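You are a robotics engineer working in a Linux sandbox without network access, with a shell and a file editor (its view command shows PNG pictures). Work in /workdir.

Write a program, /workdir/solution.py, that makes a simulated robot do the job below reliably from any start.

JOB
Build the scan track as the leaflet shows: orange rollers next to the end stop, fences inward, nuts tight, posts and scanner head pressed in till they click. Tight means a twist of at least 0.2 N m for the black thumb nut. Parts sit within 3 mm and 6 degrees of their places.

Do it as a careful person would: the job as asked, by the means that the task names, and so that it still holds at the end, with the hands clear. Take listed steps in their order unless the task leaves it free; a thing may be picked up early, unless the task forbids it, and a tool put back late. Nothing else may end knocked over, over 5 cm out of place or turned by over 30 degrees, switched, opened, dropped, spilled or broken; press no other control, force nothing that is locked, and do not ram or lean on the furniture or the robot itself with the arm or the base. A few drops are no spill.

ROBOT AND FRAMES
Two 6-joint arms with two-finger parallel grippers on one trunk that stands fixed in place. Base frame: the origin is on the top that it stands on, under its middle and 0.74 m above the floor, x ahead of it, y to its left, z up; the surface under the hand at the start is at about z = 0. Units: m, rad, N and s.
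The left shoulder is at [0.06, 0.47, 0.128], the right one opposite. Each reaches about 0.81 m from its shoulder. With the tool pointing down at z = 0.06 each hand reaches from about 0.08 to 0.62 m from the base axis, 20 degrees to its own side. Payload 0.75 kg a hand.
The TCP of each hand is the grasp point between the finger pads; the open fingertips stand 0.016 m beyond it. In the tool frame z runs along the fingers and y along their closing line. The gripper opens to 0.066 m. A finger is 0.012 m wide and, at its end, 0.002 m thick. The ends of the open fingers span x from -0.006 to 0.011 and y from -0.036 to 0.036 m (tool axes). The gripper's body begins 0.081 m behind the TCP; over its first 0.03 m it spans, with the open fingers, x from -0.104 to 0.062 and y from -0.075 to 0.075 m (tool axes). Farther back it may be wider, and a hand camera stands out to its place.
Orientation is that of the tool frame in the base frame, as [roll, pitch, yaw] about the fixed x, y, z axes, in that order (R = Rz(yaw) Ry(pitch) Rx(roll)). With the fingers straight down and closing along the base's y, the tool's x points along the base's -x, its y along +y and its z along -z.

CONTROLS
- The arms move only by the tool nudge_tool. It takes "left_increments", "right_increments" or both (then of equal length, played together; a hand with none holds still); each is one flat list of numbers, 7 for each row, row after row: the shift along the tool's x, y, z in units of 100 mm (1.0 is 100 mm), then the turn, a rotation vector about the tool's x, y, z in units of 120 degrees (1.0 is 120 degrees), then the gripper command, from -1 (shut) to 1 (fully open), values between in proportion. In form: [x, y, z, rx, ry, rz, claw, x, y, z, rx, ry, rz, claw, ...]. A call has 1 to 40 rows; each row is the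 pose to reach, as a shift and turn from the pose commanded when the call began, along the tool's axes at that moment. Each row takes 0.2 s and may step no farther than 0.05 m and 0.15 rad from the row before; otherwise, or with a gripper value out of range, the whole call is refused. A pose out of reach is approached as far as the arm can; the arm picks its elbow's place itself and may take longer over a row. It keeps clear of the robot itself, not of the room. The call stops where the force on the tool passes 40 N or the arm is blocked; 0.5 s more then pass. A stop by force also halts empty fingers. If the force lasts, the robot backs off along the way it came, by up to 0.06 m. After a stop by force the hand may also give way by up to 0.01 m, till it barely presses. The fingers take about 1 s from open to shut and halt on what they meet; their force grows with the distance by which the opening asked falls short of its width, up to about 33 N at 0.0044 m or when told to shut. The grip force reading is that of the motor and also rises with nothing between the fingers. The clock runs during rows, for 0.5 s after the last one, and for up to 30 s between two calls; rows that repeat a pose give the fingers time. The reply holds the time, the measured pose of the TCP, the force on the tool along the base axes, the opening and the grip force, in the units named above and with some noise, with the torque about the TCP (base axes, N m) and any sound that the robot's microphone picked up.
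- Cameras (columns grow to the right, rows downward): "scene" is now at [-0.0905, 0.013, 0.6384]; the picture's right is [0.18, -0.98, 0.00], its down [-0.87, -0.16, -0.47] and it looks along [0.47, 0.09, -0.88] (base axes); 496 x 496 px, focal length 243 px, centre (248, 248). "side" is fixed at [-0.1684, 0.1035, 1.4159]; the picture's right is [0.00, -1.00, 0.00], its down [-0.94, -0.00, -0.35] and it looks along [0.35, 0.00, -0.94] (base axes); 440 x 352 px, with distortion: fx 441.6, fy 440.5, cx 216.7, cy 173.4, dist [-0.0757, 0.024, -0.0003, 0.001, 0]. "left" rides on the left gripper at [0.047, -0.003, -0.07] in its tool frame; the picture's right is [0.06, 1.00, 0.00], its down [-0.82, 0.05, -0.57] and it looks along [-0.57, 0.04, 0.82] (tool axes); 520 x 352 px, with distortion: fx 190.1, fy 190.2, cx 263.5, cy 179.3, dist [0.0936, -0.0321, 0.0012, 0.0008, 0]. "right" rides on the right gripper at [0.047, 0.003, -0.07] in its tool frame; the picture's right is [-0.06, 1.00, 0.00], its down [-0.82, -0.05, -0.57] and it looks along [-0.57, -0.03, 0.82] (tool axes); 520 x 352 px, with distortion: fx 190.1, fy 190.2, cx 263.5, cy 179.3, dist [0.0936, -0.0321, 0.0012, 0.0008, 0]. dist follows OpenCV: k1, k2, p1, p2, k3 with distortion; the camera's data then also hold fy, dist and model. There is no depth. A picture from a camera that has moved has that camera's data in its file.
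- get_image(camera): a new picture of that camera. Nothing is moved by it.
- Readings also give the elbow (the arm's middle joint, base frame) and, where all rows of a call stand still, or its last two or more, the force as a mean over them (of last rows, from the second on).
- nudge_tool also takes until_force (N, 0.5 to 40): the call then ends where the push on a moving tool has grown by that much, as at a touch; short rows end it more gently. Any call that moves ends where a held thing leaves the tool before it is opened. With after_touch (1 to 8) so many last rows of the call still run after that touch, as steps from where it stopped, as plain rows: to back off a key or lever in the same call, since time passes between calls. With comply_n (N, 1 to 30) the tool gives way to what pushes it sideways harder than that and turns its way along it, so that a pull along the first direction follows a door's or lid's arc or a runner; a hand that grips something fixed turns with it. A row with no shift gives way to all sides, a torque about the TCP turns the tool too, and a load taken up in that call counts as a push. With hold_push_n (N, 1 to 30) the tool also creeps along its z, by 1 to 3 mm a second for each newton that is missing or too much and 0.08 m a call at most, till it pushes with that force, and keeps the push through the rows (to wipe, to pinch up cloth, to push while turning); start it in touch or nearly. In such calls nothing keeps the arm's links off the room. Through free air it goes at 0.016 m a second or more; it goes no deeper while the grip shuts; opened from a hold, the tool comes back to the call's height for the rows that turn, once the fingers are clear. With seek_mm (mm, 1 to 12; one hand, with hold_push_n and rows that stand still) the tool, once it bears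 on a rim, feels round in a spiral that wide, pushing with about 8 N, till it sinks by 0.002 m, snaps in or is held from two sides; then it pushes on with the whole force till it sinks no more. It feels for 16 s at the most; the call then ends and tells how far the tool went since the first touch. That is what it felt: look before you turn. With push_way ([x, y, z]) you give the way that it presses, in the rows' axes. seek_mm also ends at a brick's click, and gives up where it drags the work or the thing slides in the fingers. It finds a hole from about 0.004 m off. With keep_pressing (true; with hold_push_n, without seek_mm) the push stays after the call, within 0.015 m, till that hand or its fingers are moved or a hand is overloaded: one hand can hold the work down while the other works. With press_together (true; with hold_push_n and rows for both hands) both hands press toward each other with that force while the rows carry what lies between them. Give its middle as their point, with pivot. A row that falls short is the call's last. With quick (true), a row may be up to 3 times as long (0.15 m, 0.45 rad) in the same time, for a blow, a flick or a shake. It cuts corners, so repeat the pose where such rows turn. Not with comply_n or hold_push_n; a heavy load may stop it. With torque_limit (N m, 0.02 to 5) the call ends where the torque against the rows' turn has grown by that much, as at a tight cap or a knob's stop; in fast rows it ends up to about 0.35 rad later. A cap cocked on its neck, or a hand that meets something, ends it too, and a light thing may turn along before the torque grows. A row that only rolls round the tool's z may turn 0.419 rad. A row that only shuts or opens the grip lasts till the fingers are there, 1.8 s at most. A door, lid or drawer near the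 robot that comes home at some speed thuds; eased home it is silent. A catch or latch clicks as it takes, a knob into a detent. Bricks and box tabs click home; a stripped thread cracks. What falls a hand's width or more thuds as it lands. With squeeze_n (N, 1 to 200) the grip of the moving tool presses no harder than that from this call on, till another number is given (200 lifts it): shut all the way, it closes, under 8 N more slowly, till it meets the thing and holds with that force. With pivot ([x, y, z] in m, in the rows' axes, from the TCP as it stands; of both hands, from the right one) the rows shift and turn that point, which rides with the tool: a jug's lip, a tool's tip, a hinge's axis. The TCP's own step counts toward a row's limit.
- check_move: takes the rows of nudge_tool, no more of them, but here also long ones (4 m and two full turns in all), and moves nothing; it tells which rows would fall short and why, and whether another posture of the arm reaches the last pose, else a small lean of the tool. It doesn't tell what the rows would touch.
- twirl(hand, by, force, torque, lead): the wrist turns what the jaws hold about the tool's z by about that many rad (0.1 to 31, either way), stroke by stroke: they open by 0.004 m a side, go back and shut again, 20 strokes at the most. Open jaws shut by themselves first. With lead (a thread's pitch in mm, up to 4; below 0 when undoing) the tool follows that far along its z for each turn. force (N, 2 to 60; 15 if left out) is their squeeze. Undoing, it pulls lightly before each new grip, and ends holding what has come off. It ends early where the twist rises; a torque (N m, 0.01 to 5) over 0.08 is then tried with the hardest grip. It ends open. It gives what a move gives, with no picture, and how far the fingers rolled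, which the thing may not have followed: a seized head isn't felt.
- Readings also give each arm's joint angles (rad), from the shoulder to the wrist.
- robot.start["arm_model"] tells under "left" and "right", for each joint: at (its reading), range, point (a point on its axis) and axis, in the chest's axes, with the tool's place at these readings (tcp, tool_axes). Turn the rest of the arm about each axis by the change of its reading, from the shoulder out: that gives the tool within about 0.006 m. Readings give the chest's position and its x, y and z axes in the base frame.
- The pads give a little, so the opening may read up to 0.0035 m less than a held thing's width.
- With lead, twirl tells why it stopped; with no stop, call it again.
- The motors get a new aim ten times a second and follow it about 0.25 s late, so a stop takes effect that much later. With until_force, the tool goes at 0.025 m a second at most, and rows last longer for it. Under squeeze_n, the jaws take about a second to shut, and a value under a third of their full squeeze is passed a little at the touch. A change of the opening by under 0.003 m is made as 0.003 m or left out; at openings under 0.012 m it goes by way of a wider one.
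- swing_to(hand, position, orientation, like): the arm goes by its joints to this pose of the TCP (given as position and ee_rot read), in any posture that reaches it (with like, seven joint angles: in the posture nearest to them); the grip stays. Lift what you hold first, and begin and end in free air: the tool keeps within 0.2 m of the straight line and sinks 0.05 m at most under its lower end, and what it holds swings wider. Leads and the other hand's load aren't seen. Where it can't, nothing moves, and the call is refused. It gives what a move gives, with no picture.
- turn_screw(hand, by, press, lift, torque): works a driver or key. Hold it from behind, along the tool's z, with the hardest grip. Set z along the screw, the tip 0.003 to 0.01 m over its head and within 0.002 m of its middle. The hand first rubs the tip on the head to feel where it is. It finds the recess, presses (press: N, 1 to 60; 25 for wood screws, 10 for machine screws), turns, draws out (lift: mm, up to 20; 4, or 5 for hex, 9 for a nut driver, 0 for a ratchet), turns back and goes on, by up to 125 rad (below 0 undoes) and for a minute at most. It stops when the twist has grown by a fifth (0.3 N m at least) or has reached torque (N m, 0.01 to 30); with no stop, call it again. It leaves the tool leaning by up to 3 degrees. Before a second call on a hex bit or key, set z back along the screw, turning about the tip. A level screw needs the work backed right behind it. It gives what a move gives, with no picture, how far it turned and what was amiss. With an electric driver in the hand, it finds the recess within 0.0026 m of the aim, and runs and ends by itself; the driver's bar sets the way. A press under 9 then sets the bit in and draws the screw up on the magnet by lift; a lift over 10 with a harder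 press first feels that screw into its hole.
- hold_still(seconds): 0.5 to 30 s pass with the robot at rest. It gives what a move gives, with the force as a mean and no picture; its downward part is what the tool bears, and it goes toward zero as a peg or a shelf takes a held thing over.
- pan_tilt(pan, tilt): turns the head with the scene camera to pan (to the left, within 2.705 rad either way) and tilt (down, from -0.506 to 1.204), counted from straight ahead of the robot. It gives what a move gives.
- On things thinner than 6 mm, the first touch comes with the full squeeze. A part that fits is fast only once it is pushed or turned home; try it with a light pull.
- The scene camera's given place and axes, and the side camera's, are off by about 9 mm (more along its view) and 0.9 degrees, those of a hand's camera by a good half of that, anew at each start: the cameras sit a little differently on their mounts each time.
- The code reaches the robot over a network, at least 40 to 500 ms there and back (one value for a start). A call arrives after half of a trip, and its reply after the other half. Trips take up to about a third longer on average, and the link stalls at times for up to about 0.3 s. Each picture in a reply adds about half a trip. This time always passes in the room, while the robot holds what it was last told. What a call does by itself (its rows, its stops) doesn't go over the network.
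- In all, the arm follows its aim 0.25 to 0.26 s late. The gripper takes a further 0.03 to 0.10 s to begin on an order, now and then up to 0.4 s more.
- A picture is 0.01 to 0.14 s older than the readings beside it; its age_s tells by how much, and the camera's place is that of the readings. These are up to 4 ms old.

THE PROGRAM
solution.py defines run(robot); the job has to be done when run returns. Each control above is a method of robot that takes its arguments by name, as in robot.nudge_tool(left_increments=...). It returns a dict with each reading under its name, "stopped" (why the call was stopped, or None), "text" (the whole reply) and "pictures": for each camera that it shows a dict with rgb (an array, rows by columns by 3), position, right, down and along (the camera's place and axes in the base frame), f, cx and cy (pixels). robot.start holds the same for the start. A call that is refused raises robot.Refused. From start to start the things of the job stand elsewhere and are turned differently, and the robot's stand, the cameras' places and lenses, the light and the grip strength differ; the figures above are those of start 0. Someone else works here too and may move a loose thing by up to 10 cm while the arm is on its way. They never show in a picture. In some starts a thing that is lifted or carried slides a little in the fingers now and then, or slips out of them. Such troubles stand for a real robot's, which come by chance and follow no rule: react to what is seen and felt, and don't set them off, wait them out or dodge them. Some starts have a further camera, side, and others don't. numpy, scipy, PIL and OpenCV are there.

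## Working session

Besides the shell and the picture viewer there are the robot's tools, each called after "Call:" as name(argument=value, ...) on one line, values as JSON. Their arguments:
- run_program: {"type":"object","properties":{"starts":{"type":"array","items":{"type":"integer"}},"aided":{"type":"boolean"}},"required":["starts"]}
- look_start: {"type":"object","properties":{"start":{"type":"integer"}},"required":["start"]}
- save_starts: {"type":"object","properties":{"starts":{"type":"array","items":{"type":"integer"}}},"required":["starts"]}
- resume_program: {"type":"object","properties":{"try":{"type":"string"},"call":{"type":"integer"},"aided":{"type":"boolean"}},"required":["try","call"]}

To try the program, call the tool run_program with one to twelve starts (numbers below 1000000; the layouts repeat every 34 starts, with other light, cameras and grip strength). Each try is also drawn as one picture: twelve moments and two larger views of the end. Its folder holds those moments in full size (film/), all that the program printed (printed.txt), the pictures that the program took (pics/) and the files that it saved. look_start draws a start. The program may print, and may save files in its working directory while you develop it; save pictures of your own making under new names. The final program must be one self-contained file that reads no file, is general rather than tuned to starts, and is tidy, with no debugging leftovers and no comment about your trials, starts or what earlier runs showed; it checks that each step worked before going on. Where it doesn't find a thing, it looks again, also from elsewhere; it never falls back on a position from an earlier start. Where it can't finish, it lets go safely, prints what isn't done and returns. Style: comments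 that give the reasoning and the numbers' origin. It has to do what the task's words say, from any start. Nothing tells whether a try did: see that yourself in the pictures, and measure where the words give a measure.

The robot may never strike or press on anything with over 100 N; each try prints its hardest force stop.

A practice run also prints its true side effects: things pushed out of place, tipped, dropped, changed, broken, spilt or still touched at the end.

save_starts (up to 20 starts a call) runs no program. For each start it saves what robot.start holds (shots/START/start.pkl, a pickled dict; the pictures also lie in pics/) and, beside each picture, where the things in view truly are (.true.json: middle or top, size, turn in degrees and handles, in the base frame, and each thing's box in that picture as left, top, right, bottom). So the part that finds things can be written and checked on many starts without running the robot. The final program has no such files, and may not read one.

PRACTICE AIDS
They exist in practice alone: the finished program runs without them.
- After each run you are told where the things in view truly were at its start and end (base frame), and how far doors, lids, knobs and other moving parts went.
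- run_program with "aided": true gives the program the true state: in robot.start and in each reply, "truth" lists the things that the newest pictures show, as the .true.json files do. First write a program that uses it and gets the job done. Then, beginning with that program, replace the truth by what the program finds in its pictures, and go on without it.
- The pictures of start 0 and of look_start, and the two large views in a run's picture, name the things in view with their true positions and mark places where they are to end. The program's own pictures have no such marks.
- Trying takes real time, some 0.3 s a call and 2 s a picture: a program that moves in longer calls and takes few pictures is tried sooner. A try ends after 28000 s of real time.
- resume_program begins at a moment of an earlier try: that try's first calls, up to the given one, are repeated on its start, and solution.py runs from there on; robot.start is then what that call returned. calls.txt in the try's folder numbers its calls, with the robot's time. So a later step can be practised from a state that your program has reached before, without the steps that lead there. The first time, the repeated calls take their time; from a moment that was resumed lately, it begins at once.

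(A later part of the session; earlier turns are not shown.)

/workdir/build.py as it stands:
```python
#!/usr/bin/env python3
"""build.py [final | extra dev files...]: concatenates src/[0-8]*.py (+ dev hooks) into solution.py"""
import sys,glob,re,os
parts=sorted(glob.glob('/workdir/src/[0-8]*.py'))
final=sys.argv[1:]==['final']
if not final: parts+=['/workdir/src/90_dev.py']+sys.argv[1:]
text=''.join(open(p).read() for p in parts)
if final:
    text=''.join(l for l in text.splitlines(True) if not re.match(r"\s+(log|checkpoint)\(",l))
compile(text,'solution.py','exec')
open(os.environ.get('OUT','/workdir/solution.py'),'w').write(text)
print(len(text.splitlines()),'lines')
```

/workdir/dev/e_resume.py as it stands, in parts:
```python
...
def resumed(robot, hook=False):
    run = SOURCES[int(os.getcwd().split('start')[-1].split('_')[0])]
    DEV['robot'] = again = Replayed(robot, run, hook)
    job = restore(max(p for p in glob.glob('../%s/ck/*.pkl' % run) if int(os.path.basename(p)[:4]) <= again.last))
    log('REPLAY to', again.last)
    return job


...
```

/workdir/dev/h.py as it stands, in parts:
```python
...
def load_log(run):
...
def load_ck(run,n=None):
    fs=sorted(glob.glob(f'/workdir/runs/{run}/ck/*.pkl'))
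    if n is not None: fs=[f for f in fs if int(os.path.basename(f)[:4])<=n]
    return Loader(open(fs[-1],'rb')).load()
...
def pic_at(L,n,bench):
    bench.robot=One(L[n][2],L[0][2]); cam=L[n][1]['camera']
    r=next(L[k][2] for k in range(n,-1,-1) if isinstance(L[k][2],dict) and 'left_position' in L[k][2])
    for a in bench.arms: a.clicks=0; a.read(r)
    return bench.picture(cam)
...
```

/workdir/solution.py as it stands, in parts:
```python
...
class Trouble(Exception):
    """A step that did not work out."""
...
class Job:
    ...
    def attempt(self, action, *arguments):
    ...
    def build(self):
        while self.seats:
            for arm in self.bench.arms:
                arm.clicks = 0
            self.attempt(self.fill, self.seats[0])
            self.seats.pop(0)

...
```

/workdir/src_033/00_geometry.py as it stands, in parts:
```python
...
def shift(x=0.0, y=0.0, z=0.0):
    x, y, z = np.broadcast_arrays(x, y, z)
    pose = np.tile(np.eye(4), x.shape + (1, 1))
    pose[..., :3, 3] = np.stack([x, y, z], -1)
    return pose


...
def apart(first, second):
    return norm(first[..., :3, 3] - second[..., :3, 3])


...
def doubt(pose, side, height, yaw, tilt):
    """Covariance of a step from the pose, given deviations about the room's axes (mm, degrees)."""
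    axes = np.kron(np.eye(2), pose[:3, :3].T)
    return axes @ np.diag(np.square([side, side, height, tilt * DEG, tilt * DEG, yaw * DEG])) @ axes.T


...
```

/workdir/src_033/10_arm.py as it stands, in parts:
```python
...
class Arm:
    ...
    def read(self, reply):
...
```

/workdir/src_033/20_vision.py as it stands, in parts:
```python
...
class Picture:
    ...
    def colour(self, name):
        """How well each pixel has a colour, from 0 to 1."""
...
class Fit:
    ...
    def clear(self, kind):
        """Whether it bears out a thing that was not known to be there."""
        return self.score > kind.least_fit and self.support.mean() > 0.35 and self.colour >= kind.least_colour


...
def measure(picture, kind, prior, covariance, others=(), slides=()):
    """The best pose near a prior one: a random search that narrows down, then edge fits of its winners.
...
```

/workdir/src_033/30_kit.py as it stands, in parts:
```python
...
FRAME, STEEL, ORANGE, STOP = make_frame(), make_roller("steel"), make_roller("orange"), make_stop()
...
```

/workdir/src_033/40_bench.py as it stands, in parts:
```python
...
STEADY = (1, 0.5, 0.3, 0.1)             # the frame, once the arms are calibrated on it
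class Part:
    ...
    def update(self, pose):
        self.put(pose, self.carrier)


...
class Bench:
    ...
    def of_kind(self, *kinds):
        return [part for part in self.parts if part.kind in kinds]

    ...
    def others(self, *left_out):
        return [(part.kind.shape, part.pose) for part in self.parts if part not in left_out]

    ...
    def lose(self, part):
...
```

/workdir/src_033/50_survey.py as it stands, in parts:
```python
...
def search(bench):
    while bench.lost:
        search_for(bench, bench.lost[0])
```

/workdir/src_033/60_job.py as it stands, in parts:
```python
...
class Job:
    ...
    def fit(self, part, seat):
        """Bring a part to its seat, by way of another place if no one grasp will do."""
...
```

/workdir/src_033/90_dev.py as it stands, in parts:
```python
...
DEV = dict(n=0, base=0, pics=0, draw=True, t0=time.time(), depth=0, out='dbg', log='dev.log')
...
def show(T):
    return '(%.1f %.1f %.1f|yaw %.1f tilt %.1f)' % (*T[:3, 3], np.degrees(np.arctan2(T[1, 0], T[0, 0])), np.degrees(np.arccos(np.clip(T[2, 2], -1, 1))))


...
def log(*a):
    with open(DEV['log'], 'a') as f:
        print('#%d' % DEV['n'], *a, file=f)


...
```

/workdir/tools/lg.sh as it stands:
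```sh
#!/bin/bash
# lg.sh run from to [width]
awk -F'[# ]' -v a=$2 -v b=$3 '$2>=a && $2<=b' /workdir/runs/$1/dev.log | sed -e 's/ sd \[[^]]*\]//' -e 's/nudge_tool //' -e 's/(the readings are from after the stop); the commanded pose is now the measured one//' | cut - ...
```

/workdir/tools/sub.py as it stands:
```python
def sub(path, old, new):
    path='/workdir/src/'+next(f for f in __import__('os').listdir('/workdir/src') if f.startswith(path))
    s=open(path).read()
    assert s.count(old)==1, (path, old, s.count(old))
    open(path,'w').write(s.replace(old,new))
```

View /workdir/runs/033_start241/film.png

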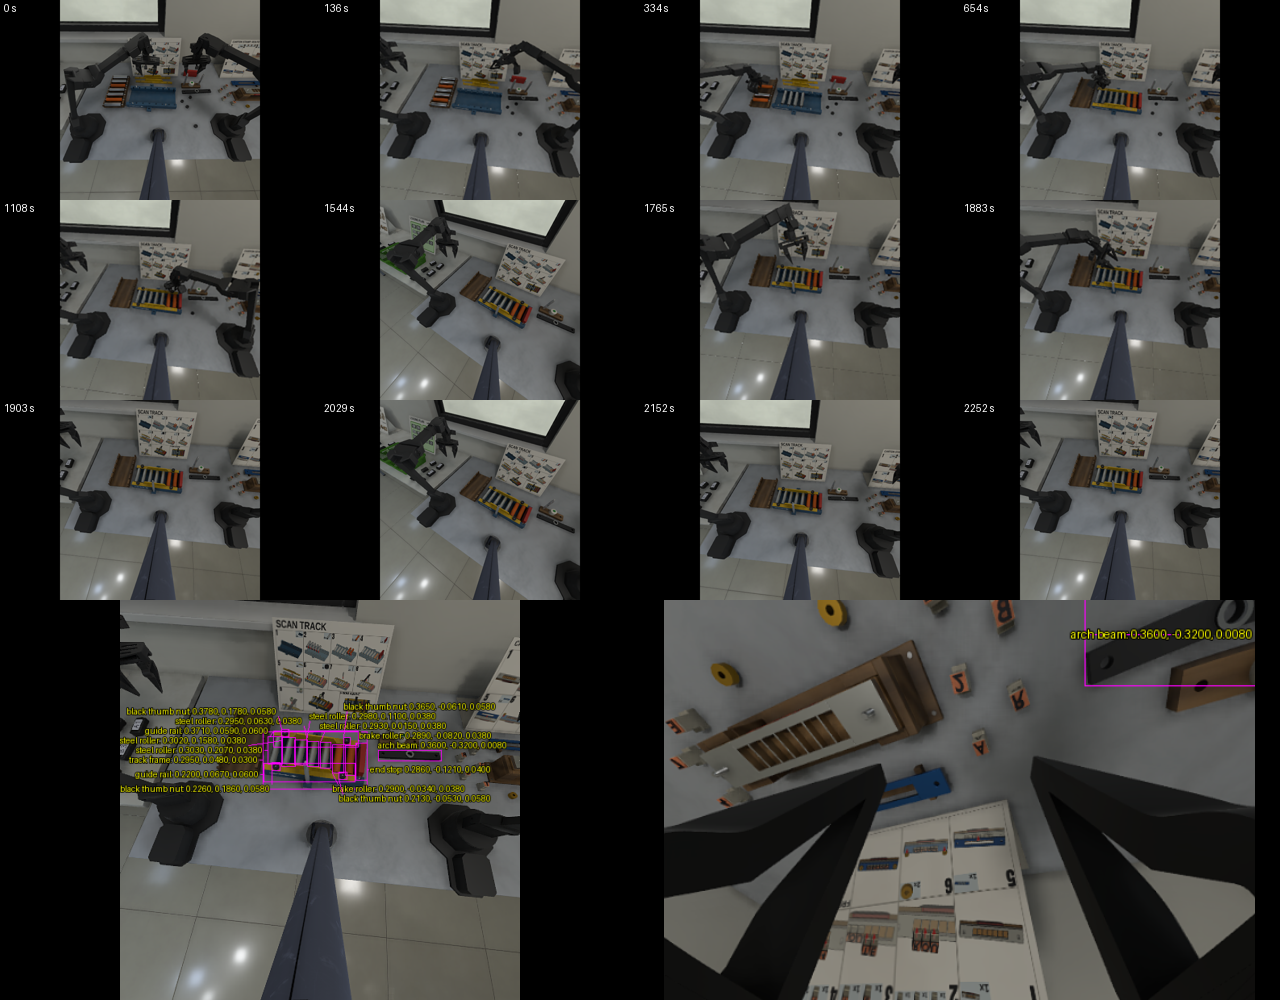

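```bash
cd /workdir && ls runs/033_start241/pics | grep png | sort -n | awk -F_ '$1>=820 && $1<=935' | tr '\n' ' '; python3 - <<'EOF'
import cv2,glob,numpy as np
ims=[]
for n in (881,890,902,906,917,926):
    f=glob.glob(f'/workdir/runs/033_start241/pics/{n:03d}_*.png')[0]; im=cv2.imread(f); im=cv2.resize(im,None,fx=1.3,fy=1.3,interpolation=cv2.INTER_CUBIC)
    cv2.putText(im,f.split('/')[-1],(5,20),0,.7,(0,255,255),2); ims.append(im)
cv2.imwrite('/workdir/view/a.png',np.vstack([np.hstack(ims[i:i+2]) for i in (0,2,4)]))
EOF
sed -n '/^class Part/,/^class Obstacles/p;/^class Bench/,/def travel/p' src/40_bench.py
```

```text
862_right.png 864_right.png 867_right.png 870_right.png 873_right.png 875_right.png 885_right.png 895_right.png 900_right.png 905_left.png 907_left.png 926_right.png 929_right.png class Part:
    """A thing on the bench, or a place for one. Its pose is kept relative to its carrier: a part, an arm or none."""

    def __init__(self, kind, pose, carrier=None):
        self.kind = kind
        self.doubt = AT_REST        # how well its pose is known
        self.origin = None          # the place that it last rested at
        self.seat = None            # the place on the track that it has taken
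        self.rolled = 0.0           # how far it has been screwed on
        self.handled = False        # whether it has been lifted, and so may have fallen
        self.failures = []          # the arms and tool poses that have not worked
        self.out_of_reach = []      # the poses at which no hand could take it: it may have been mistaken there
        self.put(pose, carrier)

    def put(self, pose, carrier):
        self.carrier = carrier
        self.local = invert(carrier.pose) @ pose if carrier else pose

    @property
    def pose(self):
        return self.carrier.pose @ self.local if self.carrier else self.local

    def update(self, pose):
        self.put(pose, self.carrier)


def balls(radius, *axes):
    centres = lattice(*axes)
    return np.c_[centres, np.full(len(centres), radius)]


# The hand as balls (x, y, z, radius), from its stated size and from pictures: the fingers' slide,
# the two camera housings, and the wrist. The forearm's balls are given from the wrist back.
HAND_BALLS = np.r_[balls(16, (-24, 0, 24), spread(-64, 64, 18), [-93]), balls(19, (-91, -69, -47), (-12, 12), (-96, -112)),
                   balls(15, (43, 53), [0], (-73, -87)), balls(38, [0], [0], (-135, -165)), balls(58, [0], [0], [-200])]
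FOREARM_BALLS = balls(42, [0], [0], spread(-300, -60, 40))


def hand_balls(gap, held=None):
    """The hand with its fingers, and with what it holds, given as (shape, pose in the tool's frame)."""
    heights = np.array([FINGERTIP, 9, 3, -4, -12, -21, -30, -40, -48, -58, -68])
    low, high, thickness = (np.interp(-heights, -FINGER[:, 0], FINGER[:, k]) for k in (1, 2, 3))
    low, high = np.minimum(low, -6), np.maximum(high, 11)       # the tips' stated span
    fingers = [(x, side * (gap / 2 + y), heights[k], 0) for k in range(len(heights)) for side in (1, -1)
               for x in (low[k], (low[k] + high[k]) / 2, high[k]) for y in (0, thickness[k])]
    return np.r_[HAND_BALLS, fingers, shape_balls(*held) if held else np.zeros((0, 4))]


def shape_balls(shape, pose):
    some = np.concatenate([balls(radius, *[spread(m - h, m + h, 15) if h < 7 else np.linspace(m - h, m + h, 2 + int(h / 8))
                                           for m, h in zip(middle, half)]) for middle, half, radius in shape.blocks])
    return np.c_[apply(pose, some[:, :3]), some[:, 3]]


class Obstacles:
class Bench:
    """What is known of the things on the table, and moves that keep clear of them."""

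    def __init__(self, robot):
        self.robot = robot
        self.arms = [Arm(robot, hand) for hand in ("left", "right")]
        self.parts, self.lost = [], []
        self.greys, self.scene_error = {}, np.eye(4)
        self.random = np.random.default_rng(0)
        self.anywhere = Shape()     # the layer that a lost part may lie in
        self.anywhere.block((-1000, -1000, -500), (1000, 1000, 70))
        # The head's pole, which leans back, and the arms' feet, as the pictures show them.
        self.trunk = Shape()
        self.trunk.rod((0, 0, -45), 45, 90)
        for z in range(60, 600, 80):
            self.trunk.block((-0.2 * z - 30, -22, z - 55), (-0.2 * z + 30, 22, z + 55), 15)
        for arm in self.arms:
            for half, height in (((102, 45), 20), ((45, 102), 20), ((76, 76), 20)):
                self.trunk.box(np.r_[arm.foot[:2, 3] - half, 0], np.r_[arm.foot[:2, 3] + half, height])
            self.trunk.rod(np.r_[arm.foot[:2, 3], -70], 70, 260)

    def of_kind(self, *kinds):
        return [part for part in self.parts if part.kind in kinds]

    def held_by(self, arm):
        return next((part for part in self.parts if part.carrier is arm), None)

    def others(self, *left_out):
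        return [(part.kind.shape, part.pose) for part in self.parts if part not in left_out]

    def obstacles(self, *left_out, wary=False):
        layer = [(self.anywhere, np.eye(4))] if wary and self.lost else []
        return Obstacles(self.others(*left_out) + [(self.trunk, np.eye(4))] + layer)

    def over_work(self, points):
        """Whether points lie over the area that this job's things take up. Beyond it are the wall and others' work."""
        places = np.array([part.pose[:2, 3] for part in self.parts + self.lost])
        return (points[..., :2] < places.max(0) + [110, 160]).all(-1) & (points[..., Y] > places[:, Y].min() - 160)

    def lose(self, part):
        if part in self.lost:
            return
        if not isinstance(part.carrier, Arm):
            part.origin = Part(part.kind, part.pose, part.carrier)
        part.put(part.pose, None)
        self.parts.remove(part)
        self.lost.append(part)

    def find(self, part, pose, carrier=None, deviations=AT_REST):
        part.put(pose, carrier)
        part.doubt = deviations
        self.lost.remove(part)
        self.parts.append(part)

    def picture(self, camera):
        data = self.robot.get_image(camera=camera)["pictures"][camera]
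        arm = next((arm for arm in self.arms if arm.hand == camera), None)
        if arm:
            arm.joints = solve_joints(arm.foot, camera_pose(data) @ invert(arm.mount))
            picture = Picture(data, arm.camera())
            picture.hide(arm.pose, finger_solids(arm.gap), 4)
        else:
            picture = Picture(data, camera_pose(data) @ (self.scene_error if camera == "scene" else np.eye(4)))
            picture.hide(np.eye(4), [box for box in self.trunk.boxes() if box[:, Z].mean() < 50], 0)
            for each in self.arms:
                centres, radii = arm_balls(each, each.joints, np.r_[HAND_BALLS, balls(25, [0], (-40, 40), (-10, -50))])
                picture.hide(np.eye(4), [centre + 0.8 * radius * CUBE for centre, radius in zip(centres, radii)], 3)
        if camera not in self.greys:
            self.greys[camera] = picture.table_grey()
        picture.grey = self.greys[camera]
        return picture

    def route(self, arm, goal):
        """Joints to pass on the way to the goal: straight if that is clear, else over the lowest clear detour."""
        part = self.held_by(arm)
        hand = hand_balls(max(arm.gap, arm.opening), part and (part.kind.shape, part.local))
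        obstacles = self.obstacles(part, wary=True)
        ends = np.array([arm.joints, goal])
        tools = arm.tool(ends)
        room = arm_room(obstacles, arm, ends, hand)

        def shortfalls(path):
            """By how much a path misses the clearance it should have, and the clearance it must have."""
            joints = np.concatenate([np.linspace(a, b, 3 + int(np.abs(b - a).max() / 0.04))
                                     for a, b in zip([arm.joints] + path, path)])
            clear = arm_room(obstacles, arm, joints, hand)
            # 30 mm cover the sag and the cut corners well; the ends may be tighter, as they are.
            from_ends = apart(arm.tool(joints)[:, None], tools)
            return [(np.minimum(most, (room - 2 + slope * from_ends).min(1)) - clear).max()
                    for most, slope in ((30, 0.3), (12, 0.1))]

        def paths():
            yield [goal]
            climbs = []
            for lift in (0, 35, 70, 110, 160, 220):
                tops = [arm.solve_leaning(raised(tool, tools[:, 2, 3].max() + lift - tool[2, 3])) for tool in tools]
                if all(top is not None for top in tops):
                    climbs.append(tops)
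                    yield tops + [goal]
            for _ in range(60 if climbs else 0):
                up, down = climbs[self.random.integers(len(climbs))]
                via = (up + self.random.uniform(size=6) * (down - up)
                       + self.random.normal(0, [0.25, 0.25, 0.25, 0.1, 0.2, 0.6]))
                yield [up, np.clip(via, LOWEST_JOINTS, HIGHEST_JOINTS), down, goal]

        tried = []
        for path in paths():
            wished, needed = shortfalls(path)
            if wished <= 0:
                return path
            if needed <= 0:
                tried.append((wished + 0.1 * len(tried), path))
        if not tried:
            raise Trouble(f"no clear way for the {arm.hand} arm")
        return min(tried, key=lambda entry: entry[0])[1]

    def travel(self, arm, goal):Traceback (most recent call last):
  File "<stdin>", line 4, in <module>
IndexError: list index out of range
```

View /workdir/view/a.png

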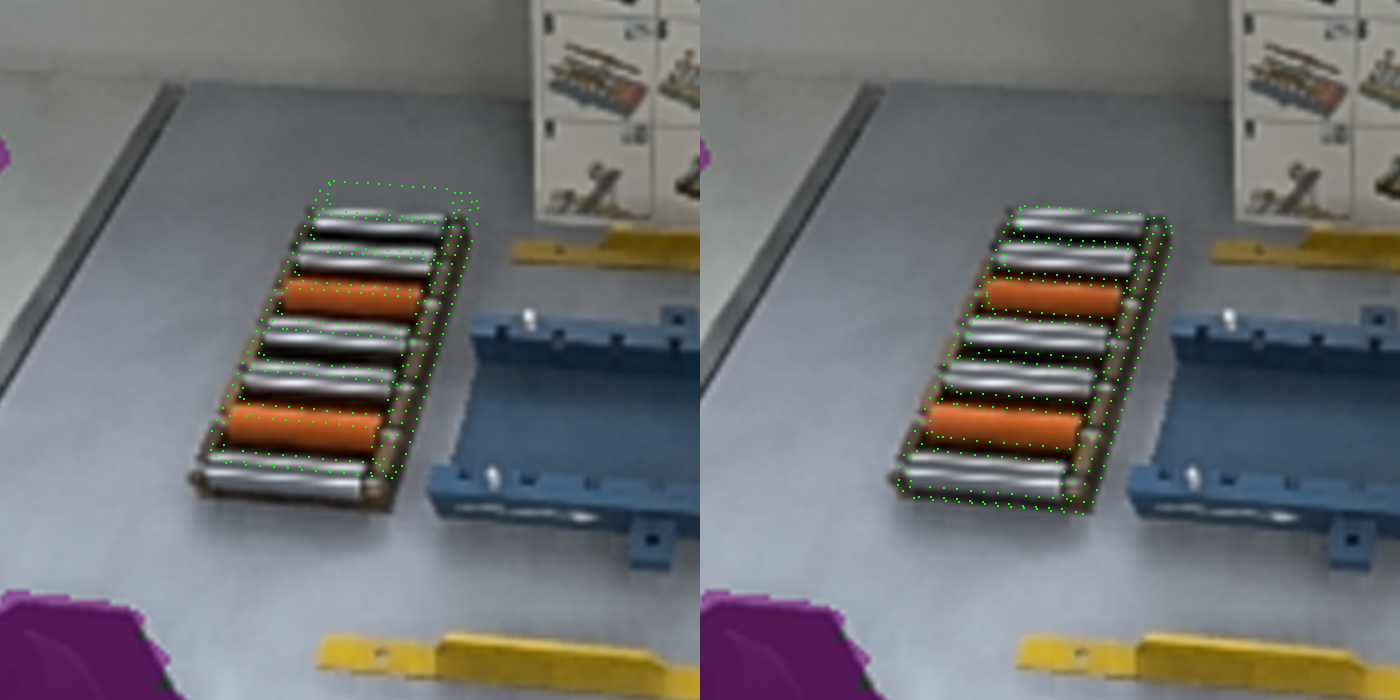

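```bash
cd /workdir && python3 - <<'EOF'
import glob,os,re,json
calls=[l.split() for l in open('runs/033_start241/calls.txt')]
imgs=[int(c[0]) for c in calls if c[-1]=='get_image']
pics=sorted([os.path.basename(p) for p in glob.glob('runs/033_start241/pics/*.png')],key=lambda s:int(s.split('_')[0]))
pics=[p for p in pics if not p.startswith('000')]
print(len(imgs),len(pics))
for n,p in zip(imgs,pics):
    if 830<n<950: print(n,p,calls[n-1][1],end=' | ')
print(); print(open('runs/033_start241/pics/'+pics[130].replace('png','json')).read()[:700])
EOF
```

```text
221 221
840 895_right.png 1388.6 | 845 900_right.png 1394.5 | 850 905_left.png 1406.3 | 852 907_left.png 1408.3 | 871 926_right.png 1434.5 | 873 929_right.png 1437.5 | 881 937_right.png 1451.0 | 890 946_right.png 1460.2 | 902 958_right.png 1475.2 | 906 962_right.png 1485.6 | 917 973_right.png 1499.3 | 926 983_left.png 1515.8 | 929 986_left.png 1522.6 | 932 989_left.png 1530.6 | 935 992_scene.png 1540.9 | 937 994_scene.png 1544.0 | 939 996_scene.png 1547.5 | 941 998_scene.png 1550.6 | 942 999_side.png 1552.2 | 946 1003_left.png 1557.6 | 949 1006_left.png 1566.5 | 
{"position": [-0.0895, -0.0298, 0.6439], "right": [-0.3889, -0.9213, 0.0], "down": [-0.7755, 0.3274, -0.5398], "along": [0.4973, -0.2099, -0.8418], "f": 230.7, "cx": 248.0, "cy": 248.0, "age_s": 0.039}
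```

```bash
cd /workdir && python3 - <<'EOF'
import cv2,glob,numpy as np
ims=[]
for n in (926,937,946,958,962,973):
    f=glob.glob(f'/workdir/runs/033_start241/pics/{n:03d}_*.png')[0]; im=cv2.imread(f); im=cv2.resize(im,None,fx=1.3,fy=1.3,interpolation=cv2.INTER_CUBIC)
    cv2.putText(im,f.split('/')[-1],(5,20),0,.7,(0,255,255),2); ims.append(im)
cv2.imwrite('/workdir/view/a.png',np.vstack([np.hstack(ims[i:i+2]) for i in (0,2,4)]))
EOF
awk '$1>=838 && $1<=926 {printf "%s:%s ",$1,substr($4,1,3)} END {print ""}' runs/033_start241/calls.txt
```

```text
838:nud 839:nud 840:get 841:nud 842:nud 843:nud 844:nud 845:get 846:nud 847:swi 848:nud 849:swi 850:get 851:nud 852:get 853:nud 854:nud 855:nud 856:nud 857:nud 858:nud 859:nud 860:nud 861:nud 862:nud 863:nud 864:nud 865:nud 866:nud 867:nud 868:swi 869:nud 870:swi 871:get 872:nud 873:get 874:nud 875:nud 876:nud 877:nud 878:nud 879:nud 880:swi 881:get 882:nud 883:nud 884:nud 885:nud 886:nud 887:nud 888:nud 889:nud 890:get 891:nud 892:nud 893:nud 894:nud 895:nud 896:nud 897:nud 898:nud 899:nud 900:nud 901:nud 902:get 903:nud 904:nud 905:swi 906:get 907:nud 908:nud 909:nud 910:nud 911:nud 912:nud 913:nud 914:nud 915:nud 916:nud 917:get 918:nud 919:nud 920:nud 921:nud 922:nud 923:swi 924:nud 925:swi 926:get 
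```

View /workdir/view/a.png

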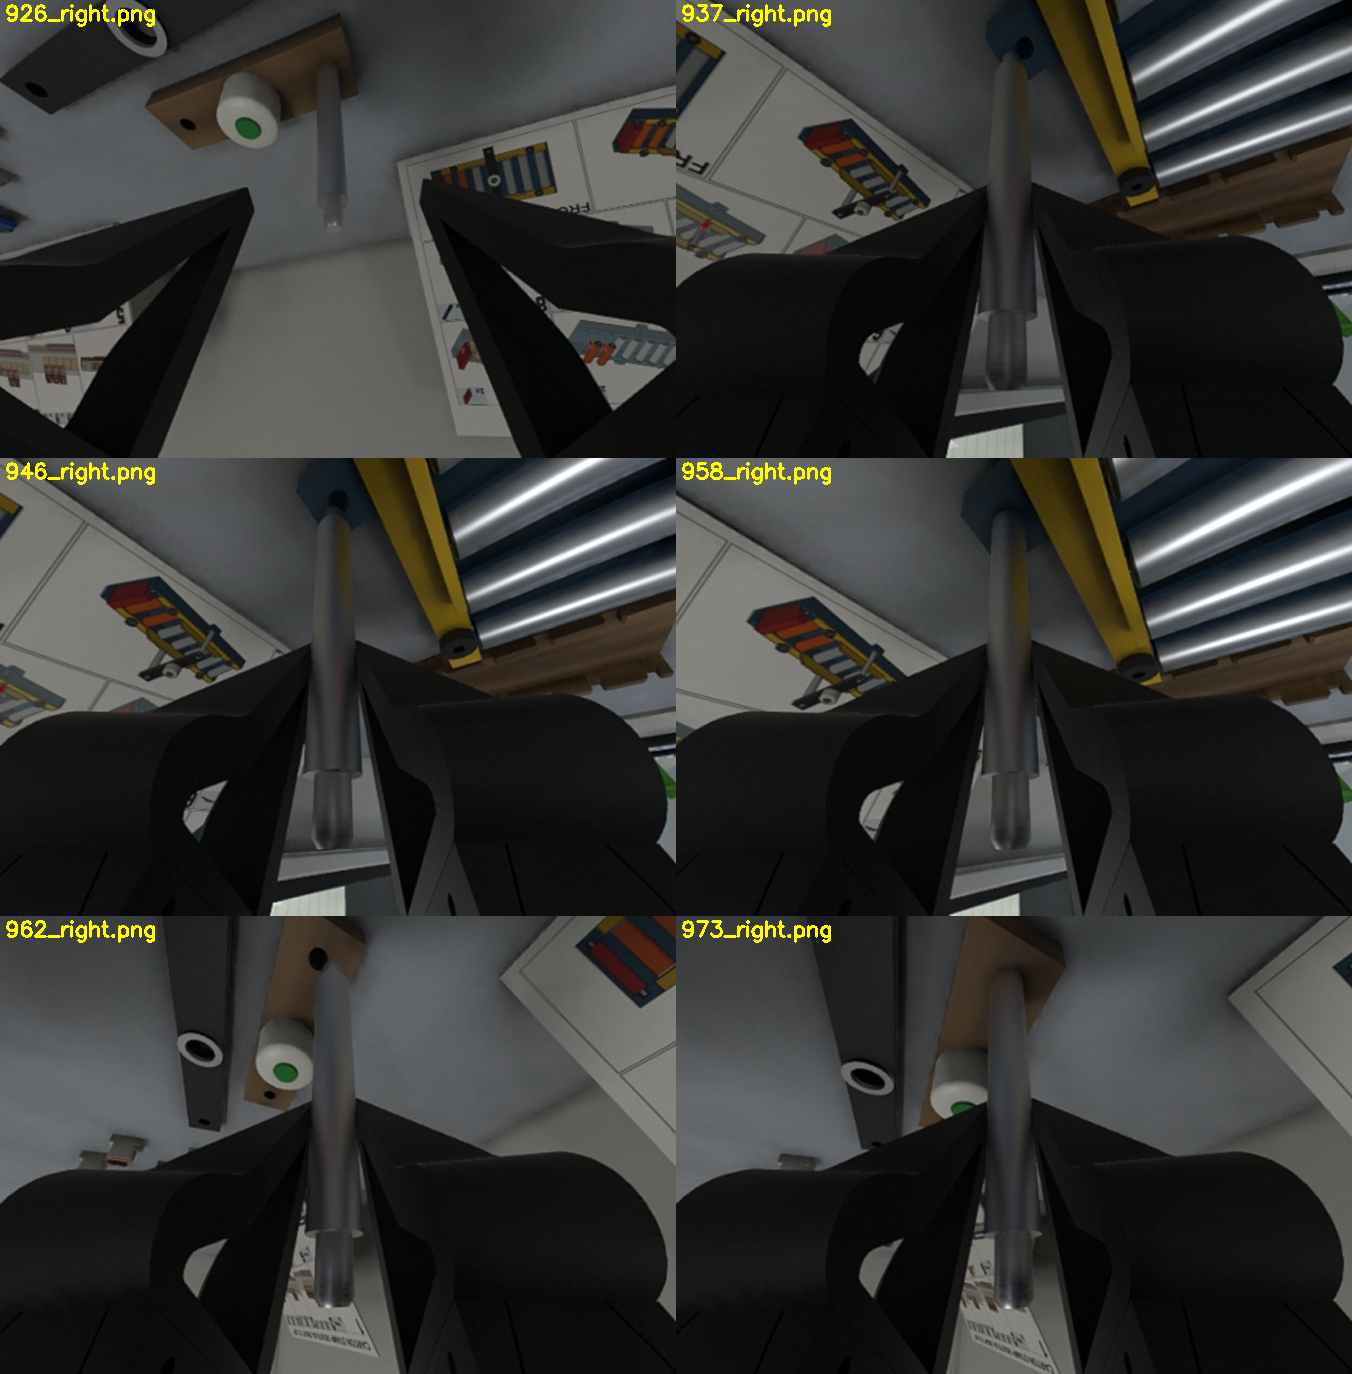

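```bash
cd /workdir && python3 - <<'EOF'
import glob,re,numpy as np
rows=[]
for f in sorted(sum([glob.glob(f'runs/{p}_*/dev.log') for p in ('021','022','024','025','031')],[])):
    stage=None
    for l in open(f):
        m=re.search(r'CHECKPOINT (.*) real',l)
        if m: stage=m[1]
        m=re.search(r'#(\d+) +fit (frame|stand) .*score (\S+) \[(.*?)\] col (\S+)',l)
        if m and stage: rows.append((f.split('/')[1],int(m[1]),m[2],stage,np.mean([float(x) for x in m[4].split()]),float(m[3]),float(m[5])))
for kind in ('frame','stand'):
  for st in ('steel roller','orange roller','end stop','rail','nut','post','beam','scanner head'):
    r=[x for x in rows if x[3]==st and x[2]==kind and abs(x[4]-0.2)>0.004 and x[4]>0]
    if r: print(kind,st,len(r),'support pct',np.percentile([x[4] for x in r],[0,1,5,50]).round(2),'colour',np.percentile([x[6] for x in r],[5,50,95]).round(2))
print([x[:5] for x in rows if x[2]=='frame' and 0<x[4]<0.3 and abs(x[4]-0.2)>0.004][:30])
EOF
grep -l "frame is not where\|stand is not where" runs/*/printed.txt; grep -n "clear(" src/*.py; grep -n "^AT_REST\|^ASKEW\|STEADY\b.*=\|JUST_SEEN.*=" src/*.py
```

```text
frame steel roller 890 support pct [0.33 0.41 0.46 0.56] colour [0.15 0.27 0.53]
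frame orange roller 375 support pct [0.37 0.43 0.47 0.56] colour [0.13 0.21 0.34]
frame end stop 185 support pct [0.33 0.39 0.44 0.53] colour [0.1  0.15 0.22]
frame rail 398 support pct [0.33 0.34 0.43 0.53] colour [0.07 0.13 0.19]
frame nut 754 support pct [0.3  0.36 0.41 0.51] colour [0.05 0.14 0.21]
frame post 771 support pct [0.26 0.3  0.33 0.44] colour [0.07 0.15 0.22]
frame beam 179 support pct [0.33 0.37 0.41 0.49] colour [0.07 0.12 0.17]
frame scanner head 312 support pct [0.37 0.37 0.4  0.48] colour [0.01 0.08 0.15]
stand post 257 support pct [0.32 0.36 0.4  0.51] colour [0.19 0.4  0.64]
stand scanner head 80 support pct [0.43 0.44 0.48 0.57] colour [0.3  0.56 0.64]
[('021_start84', 806, 'frame', 'post', np.float64(0.29333333333333333)), ('021_start99', 817, 'frame', 'post', np.float64(0.29666666666666663)), ('024_start132', 840, 'frame', 'post', np.float64(0.2966666666666667)), ('024_start135', 814, 'frame', 'post', np.float64(0.29000000000000004)), ('025_start172', 852, 'frame', 'post', np.float64(0.2866666666666667)), ('025_start197', 840, 'frame', 'post', np.float64(0.2866666666666667)), ('031_start206', 889, 'frame', 'post', np.float64(0.2966666666666667)), ('031_start218', 930, 'frame', 'post', np.float64(0.2633333333333333))]
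runs/017_start3/printed.txt
runs/017_start31/printed.txt
runs/017_start50/printed.txt
runs/033_start241/printed.txt
src/20_vision.py:256:    def clear(self, kind):
src/50_survey.py:178:        if fit.clear(kind):
src/50_survey.py:209:            if fit and fit.clear(kind) and not any(apart(fit.pose, other.pose) < 15 for other in bench.of_kind(kind)):
src/60_job.py:428:    def stand_clear(self):
src/40_bench.py:8:AT_REST = (5, 1.5, 2.5, 0.4)            # lying flat where an overview showed it
src/40_bench.py:9:JUST_SEEN = (2, 1.5, 1.5, 0.4)          # just measured or set down
src/40_bench.py:10:ASKEW = (5, 5, 4, 4)                    # perhaps caught on an edge
src/40_bench.py:13:STEADY = (1, 0.5, 0.3, 0.1)             # the frame, once the arms are calibrated on it
```

```bash
cd /workdir && PYTHONPATH=tools:$PYTHONPATH python3 - <<'EOF'
from sub import sub
sub('20', '''    def clear(self, kind):
        """Whether it bears out a thing that was not known to be there."""
        return self.score > kind.least_fit and self.support.mean() > 0.35 and self.colour >= kind.least_colour
''', '''    def clear(self, kind, laden=False):
        """Whether it bears out a thing that was not known to be there. A laden one hardly shows its colour."""
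        return self.score > kind.least_fit and self.support.mean() > 0.35 and (laden or self.colour >= kind.least_colour)
''')
sub('40', '''    def held_by(self, arm):
        return next((part for part in self.parts if part.carrier is arm), None)
''', '''    def load_of(self, carrier):
        return [part for part in self.parts if part.carrier is carrier]

    def held_by(self, arm):
        return next(iter(self.load_of(arm)), None)
''')
sub('50', '''        if fit.clear(kind):
''', '''        if fit.clear(kind, bench.load_of(part)):
''')
sub('50', '''            if fit and fit.clear(kind) and not any(apart(fit.pose, other.pose) < 15 for other in bench.of_kind(kind)):
''', '''            if (fit and fit.clear(kind, bench.load_of(part))
                    and not any(apart(fit.pose, other.pose) < 15 for other in bench.of_kind(kind))):
''')
sub('60', '''        elif fit.points > 80 and fit.support.mean() < 0.26 and not carrier.carrier:
            self.bench.lose(carrier)
''', '''        elif fit.points > 80 and fit.support.mean() < 0.26 and not carrier.carrier:
            for part in self.bench.load_of(carrier):        # it hides and shades its carrier, but shows in its stead
                if measure(picture, part.kind, part.pose, doubt(part.pose, *STEADY), self.bench.others(part)).clear(part.kind):
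                    return
            self.bench.lose(carrier)
''')
EOF
cat > dev/t_vouch.py <<'EOF'
# the weakest frame pictures of the post stage: does the load vouch when the frame is in place, and not when it is shifted?
from h import *
for run,n in (('031_start218',930),('031_start206',889),('025_start172',852),('025_start197',840)):
    L=load_log(run); b=load_ck(run,n).bench; p=pic_at(L,n,b); fr=b.of_kind(FRAME)[0]; home=fr.pose; out=[]
    for d in ((0,0),(2,1),(30,0),(0,30),(-20,25),(50,-40),(-70,-30),(10,-60)):
        fr.update(shift(*d)@home)
        out.append('%s:%d'%(d,sum(measure(p,q.kind,q.pose,doubt(q.pose,*STEADY),b.others(q)).clear(q.kind) for q in b.load_of(fr))))
    print(run,len(b.load_of(fr)),*out,flush=True); del L
EOF
PYTHONPATH=dev:$PYTHONPATH python3 dev/t_vouch.py
```

```text
031_start218 15 (0, 0):5 (2, 1):5 (30, 0):0 (0, 30):3 (-20, 25):0 (50, -40):0 (-70, -30):0 (10, -60):1
031_start206 15 (0, 0):4 (2, 1):4 (30, 0):1 (0, 30):2 (-20, 25):0 (50, -40):0 (-70, -30):0 (10, -60):0
025_start172 15 (0, 0):5 (2, 1):5 (30, 0):1 (0, 30):0 (-20, 25):0 (50, -40):0 (-70, -30):0 (10, -60):0
025_start197 15 (0, 0):5 (2, 1):5 (30, 0):1 (0, 30):3 (-20, 25):0 (50, -40):0 (-70, -30):0 (10, -60):0
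```

```bash
cd /workdir && PYTHONPATH=tools:$PYTHONPATH python3 - <<'EOF'
from sub import sub
sub('60', '''            for part in self.bench.load_of(carrier):        # it hides and shades its carrier, but shows in its stead
                if measure(picture, part.kind, part.pose, doubt(part.pose, *STEADY), self.bench.others(part)).clear(part.kind):
                    return
            self.bench.lose(carrier)
            raise Trouble(f"the {carrier.kind.name} is not where it was")
''', '''            # Its load hides and shades it, but shows in its stead. One roller alone may fit on its neighbour.
            shown = [measure(picture, part.kind, part.pose, doubt(part.pose, *STEADY), self.bench.others(part)).clear(part.kind)
                     for part in self.bench.load_of(carrier)]
            if sum(shown) < 2:
                self.bench.lose(carrier)
                raise Trouble(f"the {carrier.kind.name} is not where it was")
''')
EOF
cat > dev/e_x4.py <<'EOF'


SOURCES = {216: '031_start216'}


def experiment(robot):
    job = resumed(robot)
    job.seats = job.seats[:1]
    fill = Job.fill

    def filling(self, seat):
        if DEV['n'] > DEV['robot'].last and not DEV.get('lost'):
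            DEV['lost'] = True
            log('LOSING the frame', show(self.bench.of_kind(FRAME)[0].pose))
            self.bench.lose(self.bench.of_kind(FRAME)[0])
        return fill(self, seat)
    Job.fill = filling
    try:
        job.build()
        print('seat filled', show(job.bench.of_kind(FRAME)[0].pose))
    except Trouble as t:
        print('stopped', t)
    job.attempt(job.stand_clear)
EOF
python3 build.py dev/e_resume.py dev/e_x4.py
```

```text
2306 lines
```

Call:
resume_program(try="031_start216", call=637)

```text
start 216: the program ran to its end; ended at 1374 s after 117 calls; force stops 0; side effects: none; picture: runs/034_start216/film.png
truly, at the start (base frame, m): track frame middle [0.23, 0.007, 0.03], turned -94.0 degrees; steel roller middle [0.178, 0.29, 0.024], turned 180.0 degrees; steel roller middle [0.268, 0.29, 0.024], turned 0.0 degrees; steel roller middle [0.316, 0.29, 0.024], turned 180.0 degrees; steel roller middle [0.406, 0.29, 0.024], turned 0.0 degrees; steel roller middle [0.454, 0.29, 0.024], turned 180.0 degrees; brake roller middle [0.222, 0.29, 0.024], turned 0.0 degrees; brake roller middle [0.36, 0.29, 0.024], turned 0.0 degrees; end stop middle [0.501, -0.331, 0.033], turned -3.0 degrees; guide rail middle [0.412, 0.0, 0.015], turned -93.0 degrees; guide rail middle [0.466, 0.005, 0.015], turned -90.0 degrees; arch beam middle [0.294, -0.394, 0.008], turned -95.0 degrees; black thumb nut middle [0.025, -0.204, 0.007], turned -66.0 degrees; black thumb nut middle [-0.002, -0.32, 0.007], turned 159.0 degrees; black thumb nut middle [0.199, -0.291, 0.007], turned 73.0 degrees; black thumb nut middle [0.175, -0.369, 0.007], turned 19.0 degrees
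truly, at the end (base frame, m): track frame middle [0.23, 0.007, 0.03], turned -94.0 degrees; steel roller middle [0.235, 0.069, 0.038], turned -94.0 degrees; steel roller middle [0.239, 0.117, 0.038], turned 86.0 degrees; steel roller middle [0.228, -0.026, 0.038], turned -94.0 degrees; steel roller middle [0.242, 0.165, 0.038], turned 86.0 degrees; steel roller middle [0.232, 0.021, 0.038], turned -94.0 degrees; brake roller middle [0.22, -0.122, 0.038], turned -94.0 degrees; brake roller middle [0.223, -0.074, 0.038], turned 86.0 degrees; end stop middle [0.219, -0.161, 0.04], turned 86.0 degrees; guide rail middle [0.155, 0.026, 0.06], turned -94.0 degrees; guide rail middle [0.307, 0.015, 0.06], turned 86.0 degrees; arch beam middle [0.294, -0.394, 0.008], turned -95.0 degrees; black thumb nut middle [0.164, 0.147, 0.058], turned -179.0 degrees; black thumb nut middle [0.298, -0.104, 0.058], turned -129.0 degrees; black thumb nut middle [0.316, 0.136, 0.058], turned -5.0 degrees; black thumb nut middle [0.377, -0.099, 0.007], turned 122.0 degrees
the nut has slid in the fingers; trying again
seat filled (230.1 6.0 4.7|yaw -94.2 tilt 0.1)
```

```bash
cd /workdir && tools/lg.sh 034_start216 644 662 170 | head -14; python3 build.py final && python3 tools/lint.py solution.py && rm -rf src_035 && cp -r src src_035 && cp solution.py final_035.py
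python3 - <<'EOF'
import cv2,glob,numpy as np
ims=[]
for d in sorted(glob.glob('/workdir/runs/033_*')):
    im=cv2.imread(sorted(glob.glob(d+'/film/*.png'))[-1]); b=cv2.cvtColor(im,cv2.COLOR_BGR2HSV)
    m=((b[...,0]>18)&(b[...,0]<32)&(b[...,1]>150)&(b[...,2]>70)); ys,xs=np.nonzero(m); cx,cy=int(np.median(xs)),int(np.median(ys))
    x0,y0=max(cx-80,0),max(cy-75,0); c=cv2.resize(im[y0:y0+130,x0:x0+160],None,fx=2.6,fy=2.6,interpolation=cv2.INTER_CUBIC)
    cv2.putText(c,d.split('start')[1],(5,20),0,.7,(0,255,255),2); ims.append(c)
cv2.imwrite('/workdir/view/a.png',np.vstack([np.hstack(ims[i:i+4]) for i in (0,4,8)]))
EOF
```

```text
#646   down 4.0 [-0.36  0.05  3.65] [-2.4 -2.   0.9]
#647   down 0.0 [1.26 1.45 1.16] [-1.  -1.1  4.4]
#648   down -4.0 [1.36 1.45 1.16] [-2.8 -2.7  9. ]
#652 LOSING the frame (229.8 6.0 4.7|yaw -94.3 tilt 0.0)
#657   fit frame (230.0 6.6 5.3|yaw -94.4 tilt 0.1) moved [-0.6 0.1 0.6|-0.1 0.0 -0.0] score 0.53 [0.53 0.62 0.55] col 0.09
#660   fit frame (229.1 5.9 4.9|yaw -94.4 tilt 0.1) moved [0.8 -0.8 -0.4|0.0 0.0 -0.0] score 0.46 [0.53 0.46 0.48] col 0.13
#660 PLAN nut right cost 4.2 final True (-2.1 -320.0 20.4|yaw -91.8 tilt 180.0) (295.4 -104.5 70.8|yaw -4.4 tilt 179.9)
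2091 lines
unused names []
unused attrs []
unused defs []
undefined []
long []
words []
```

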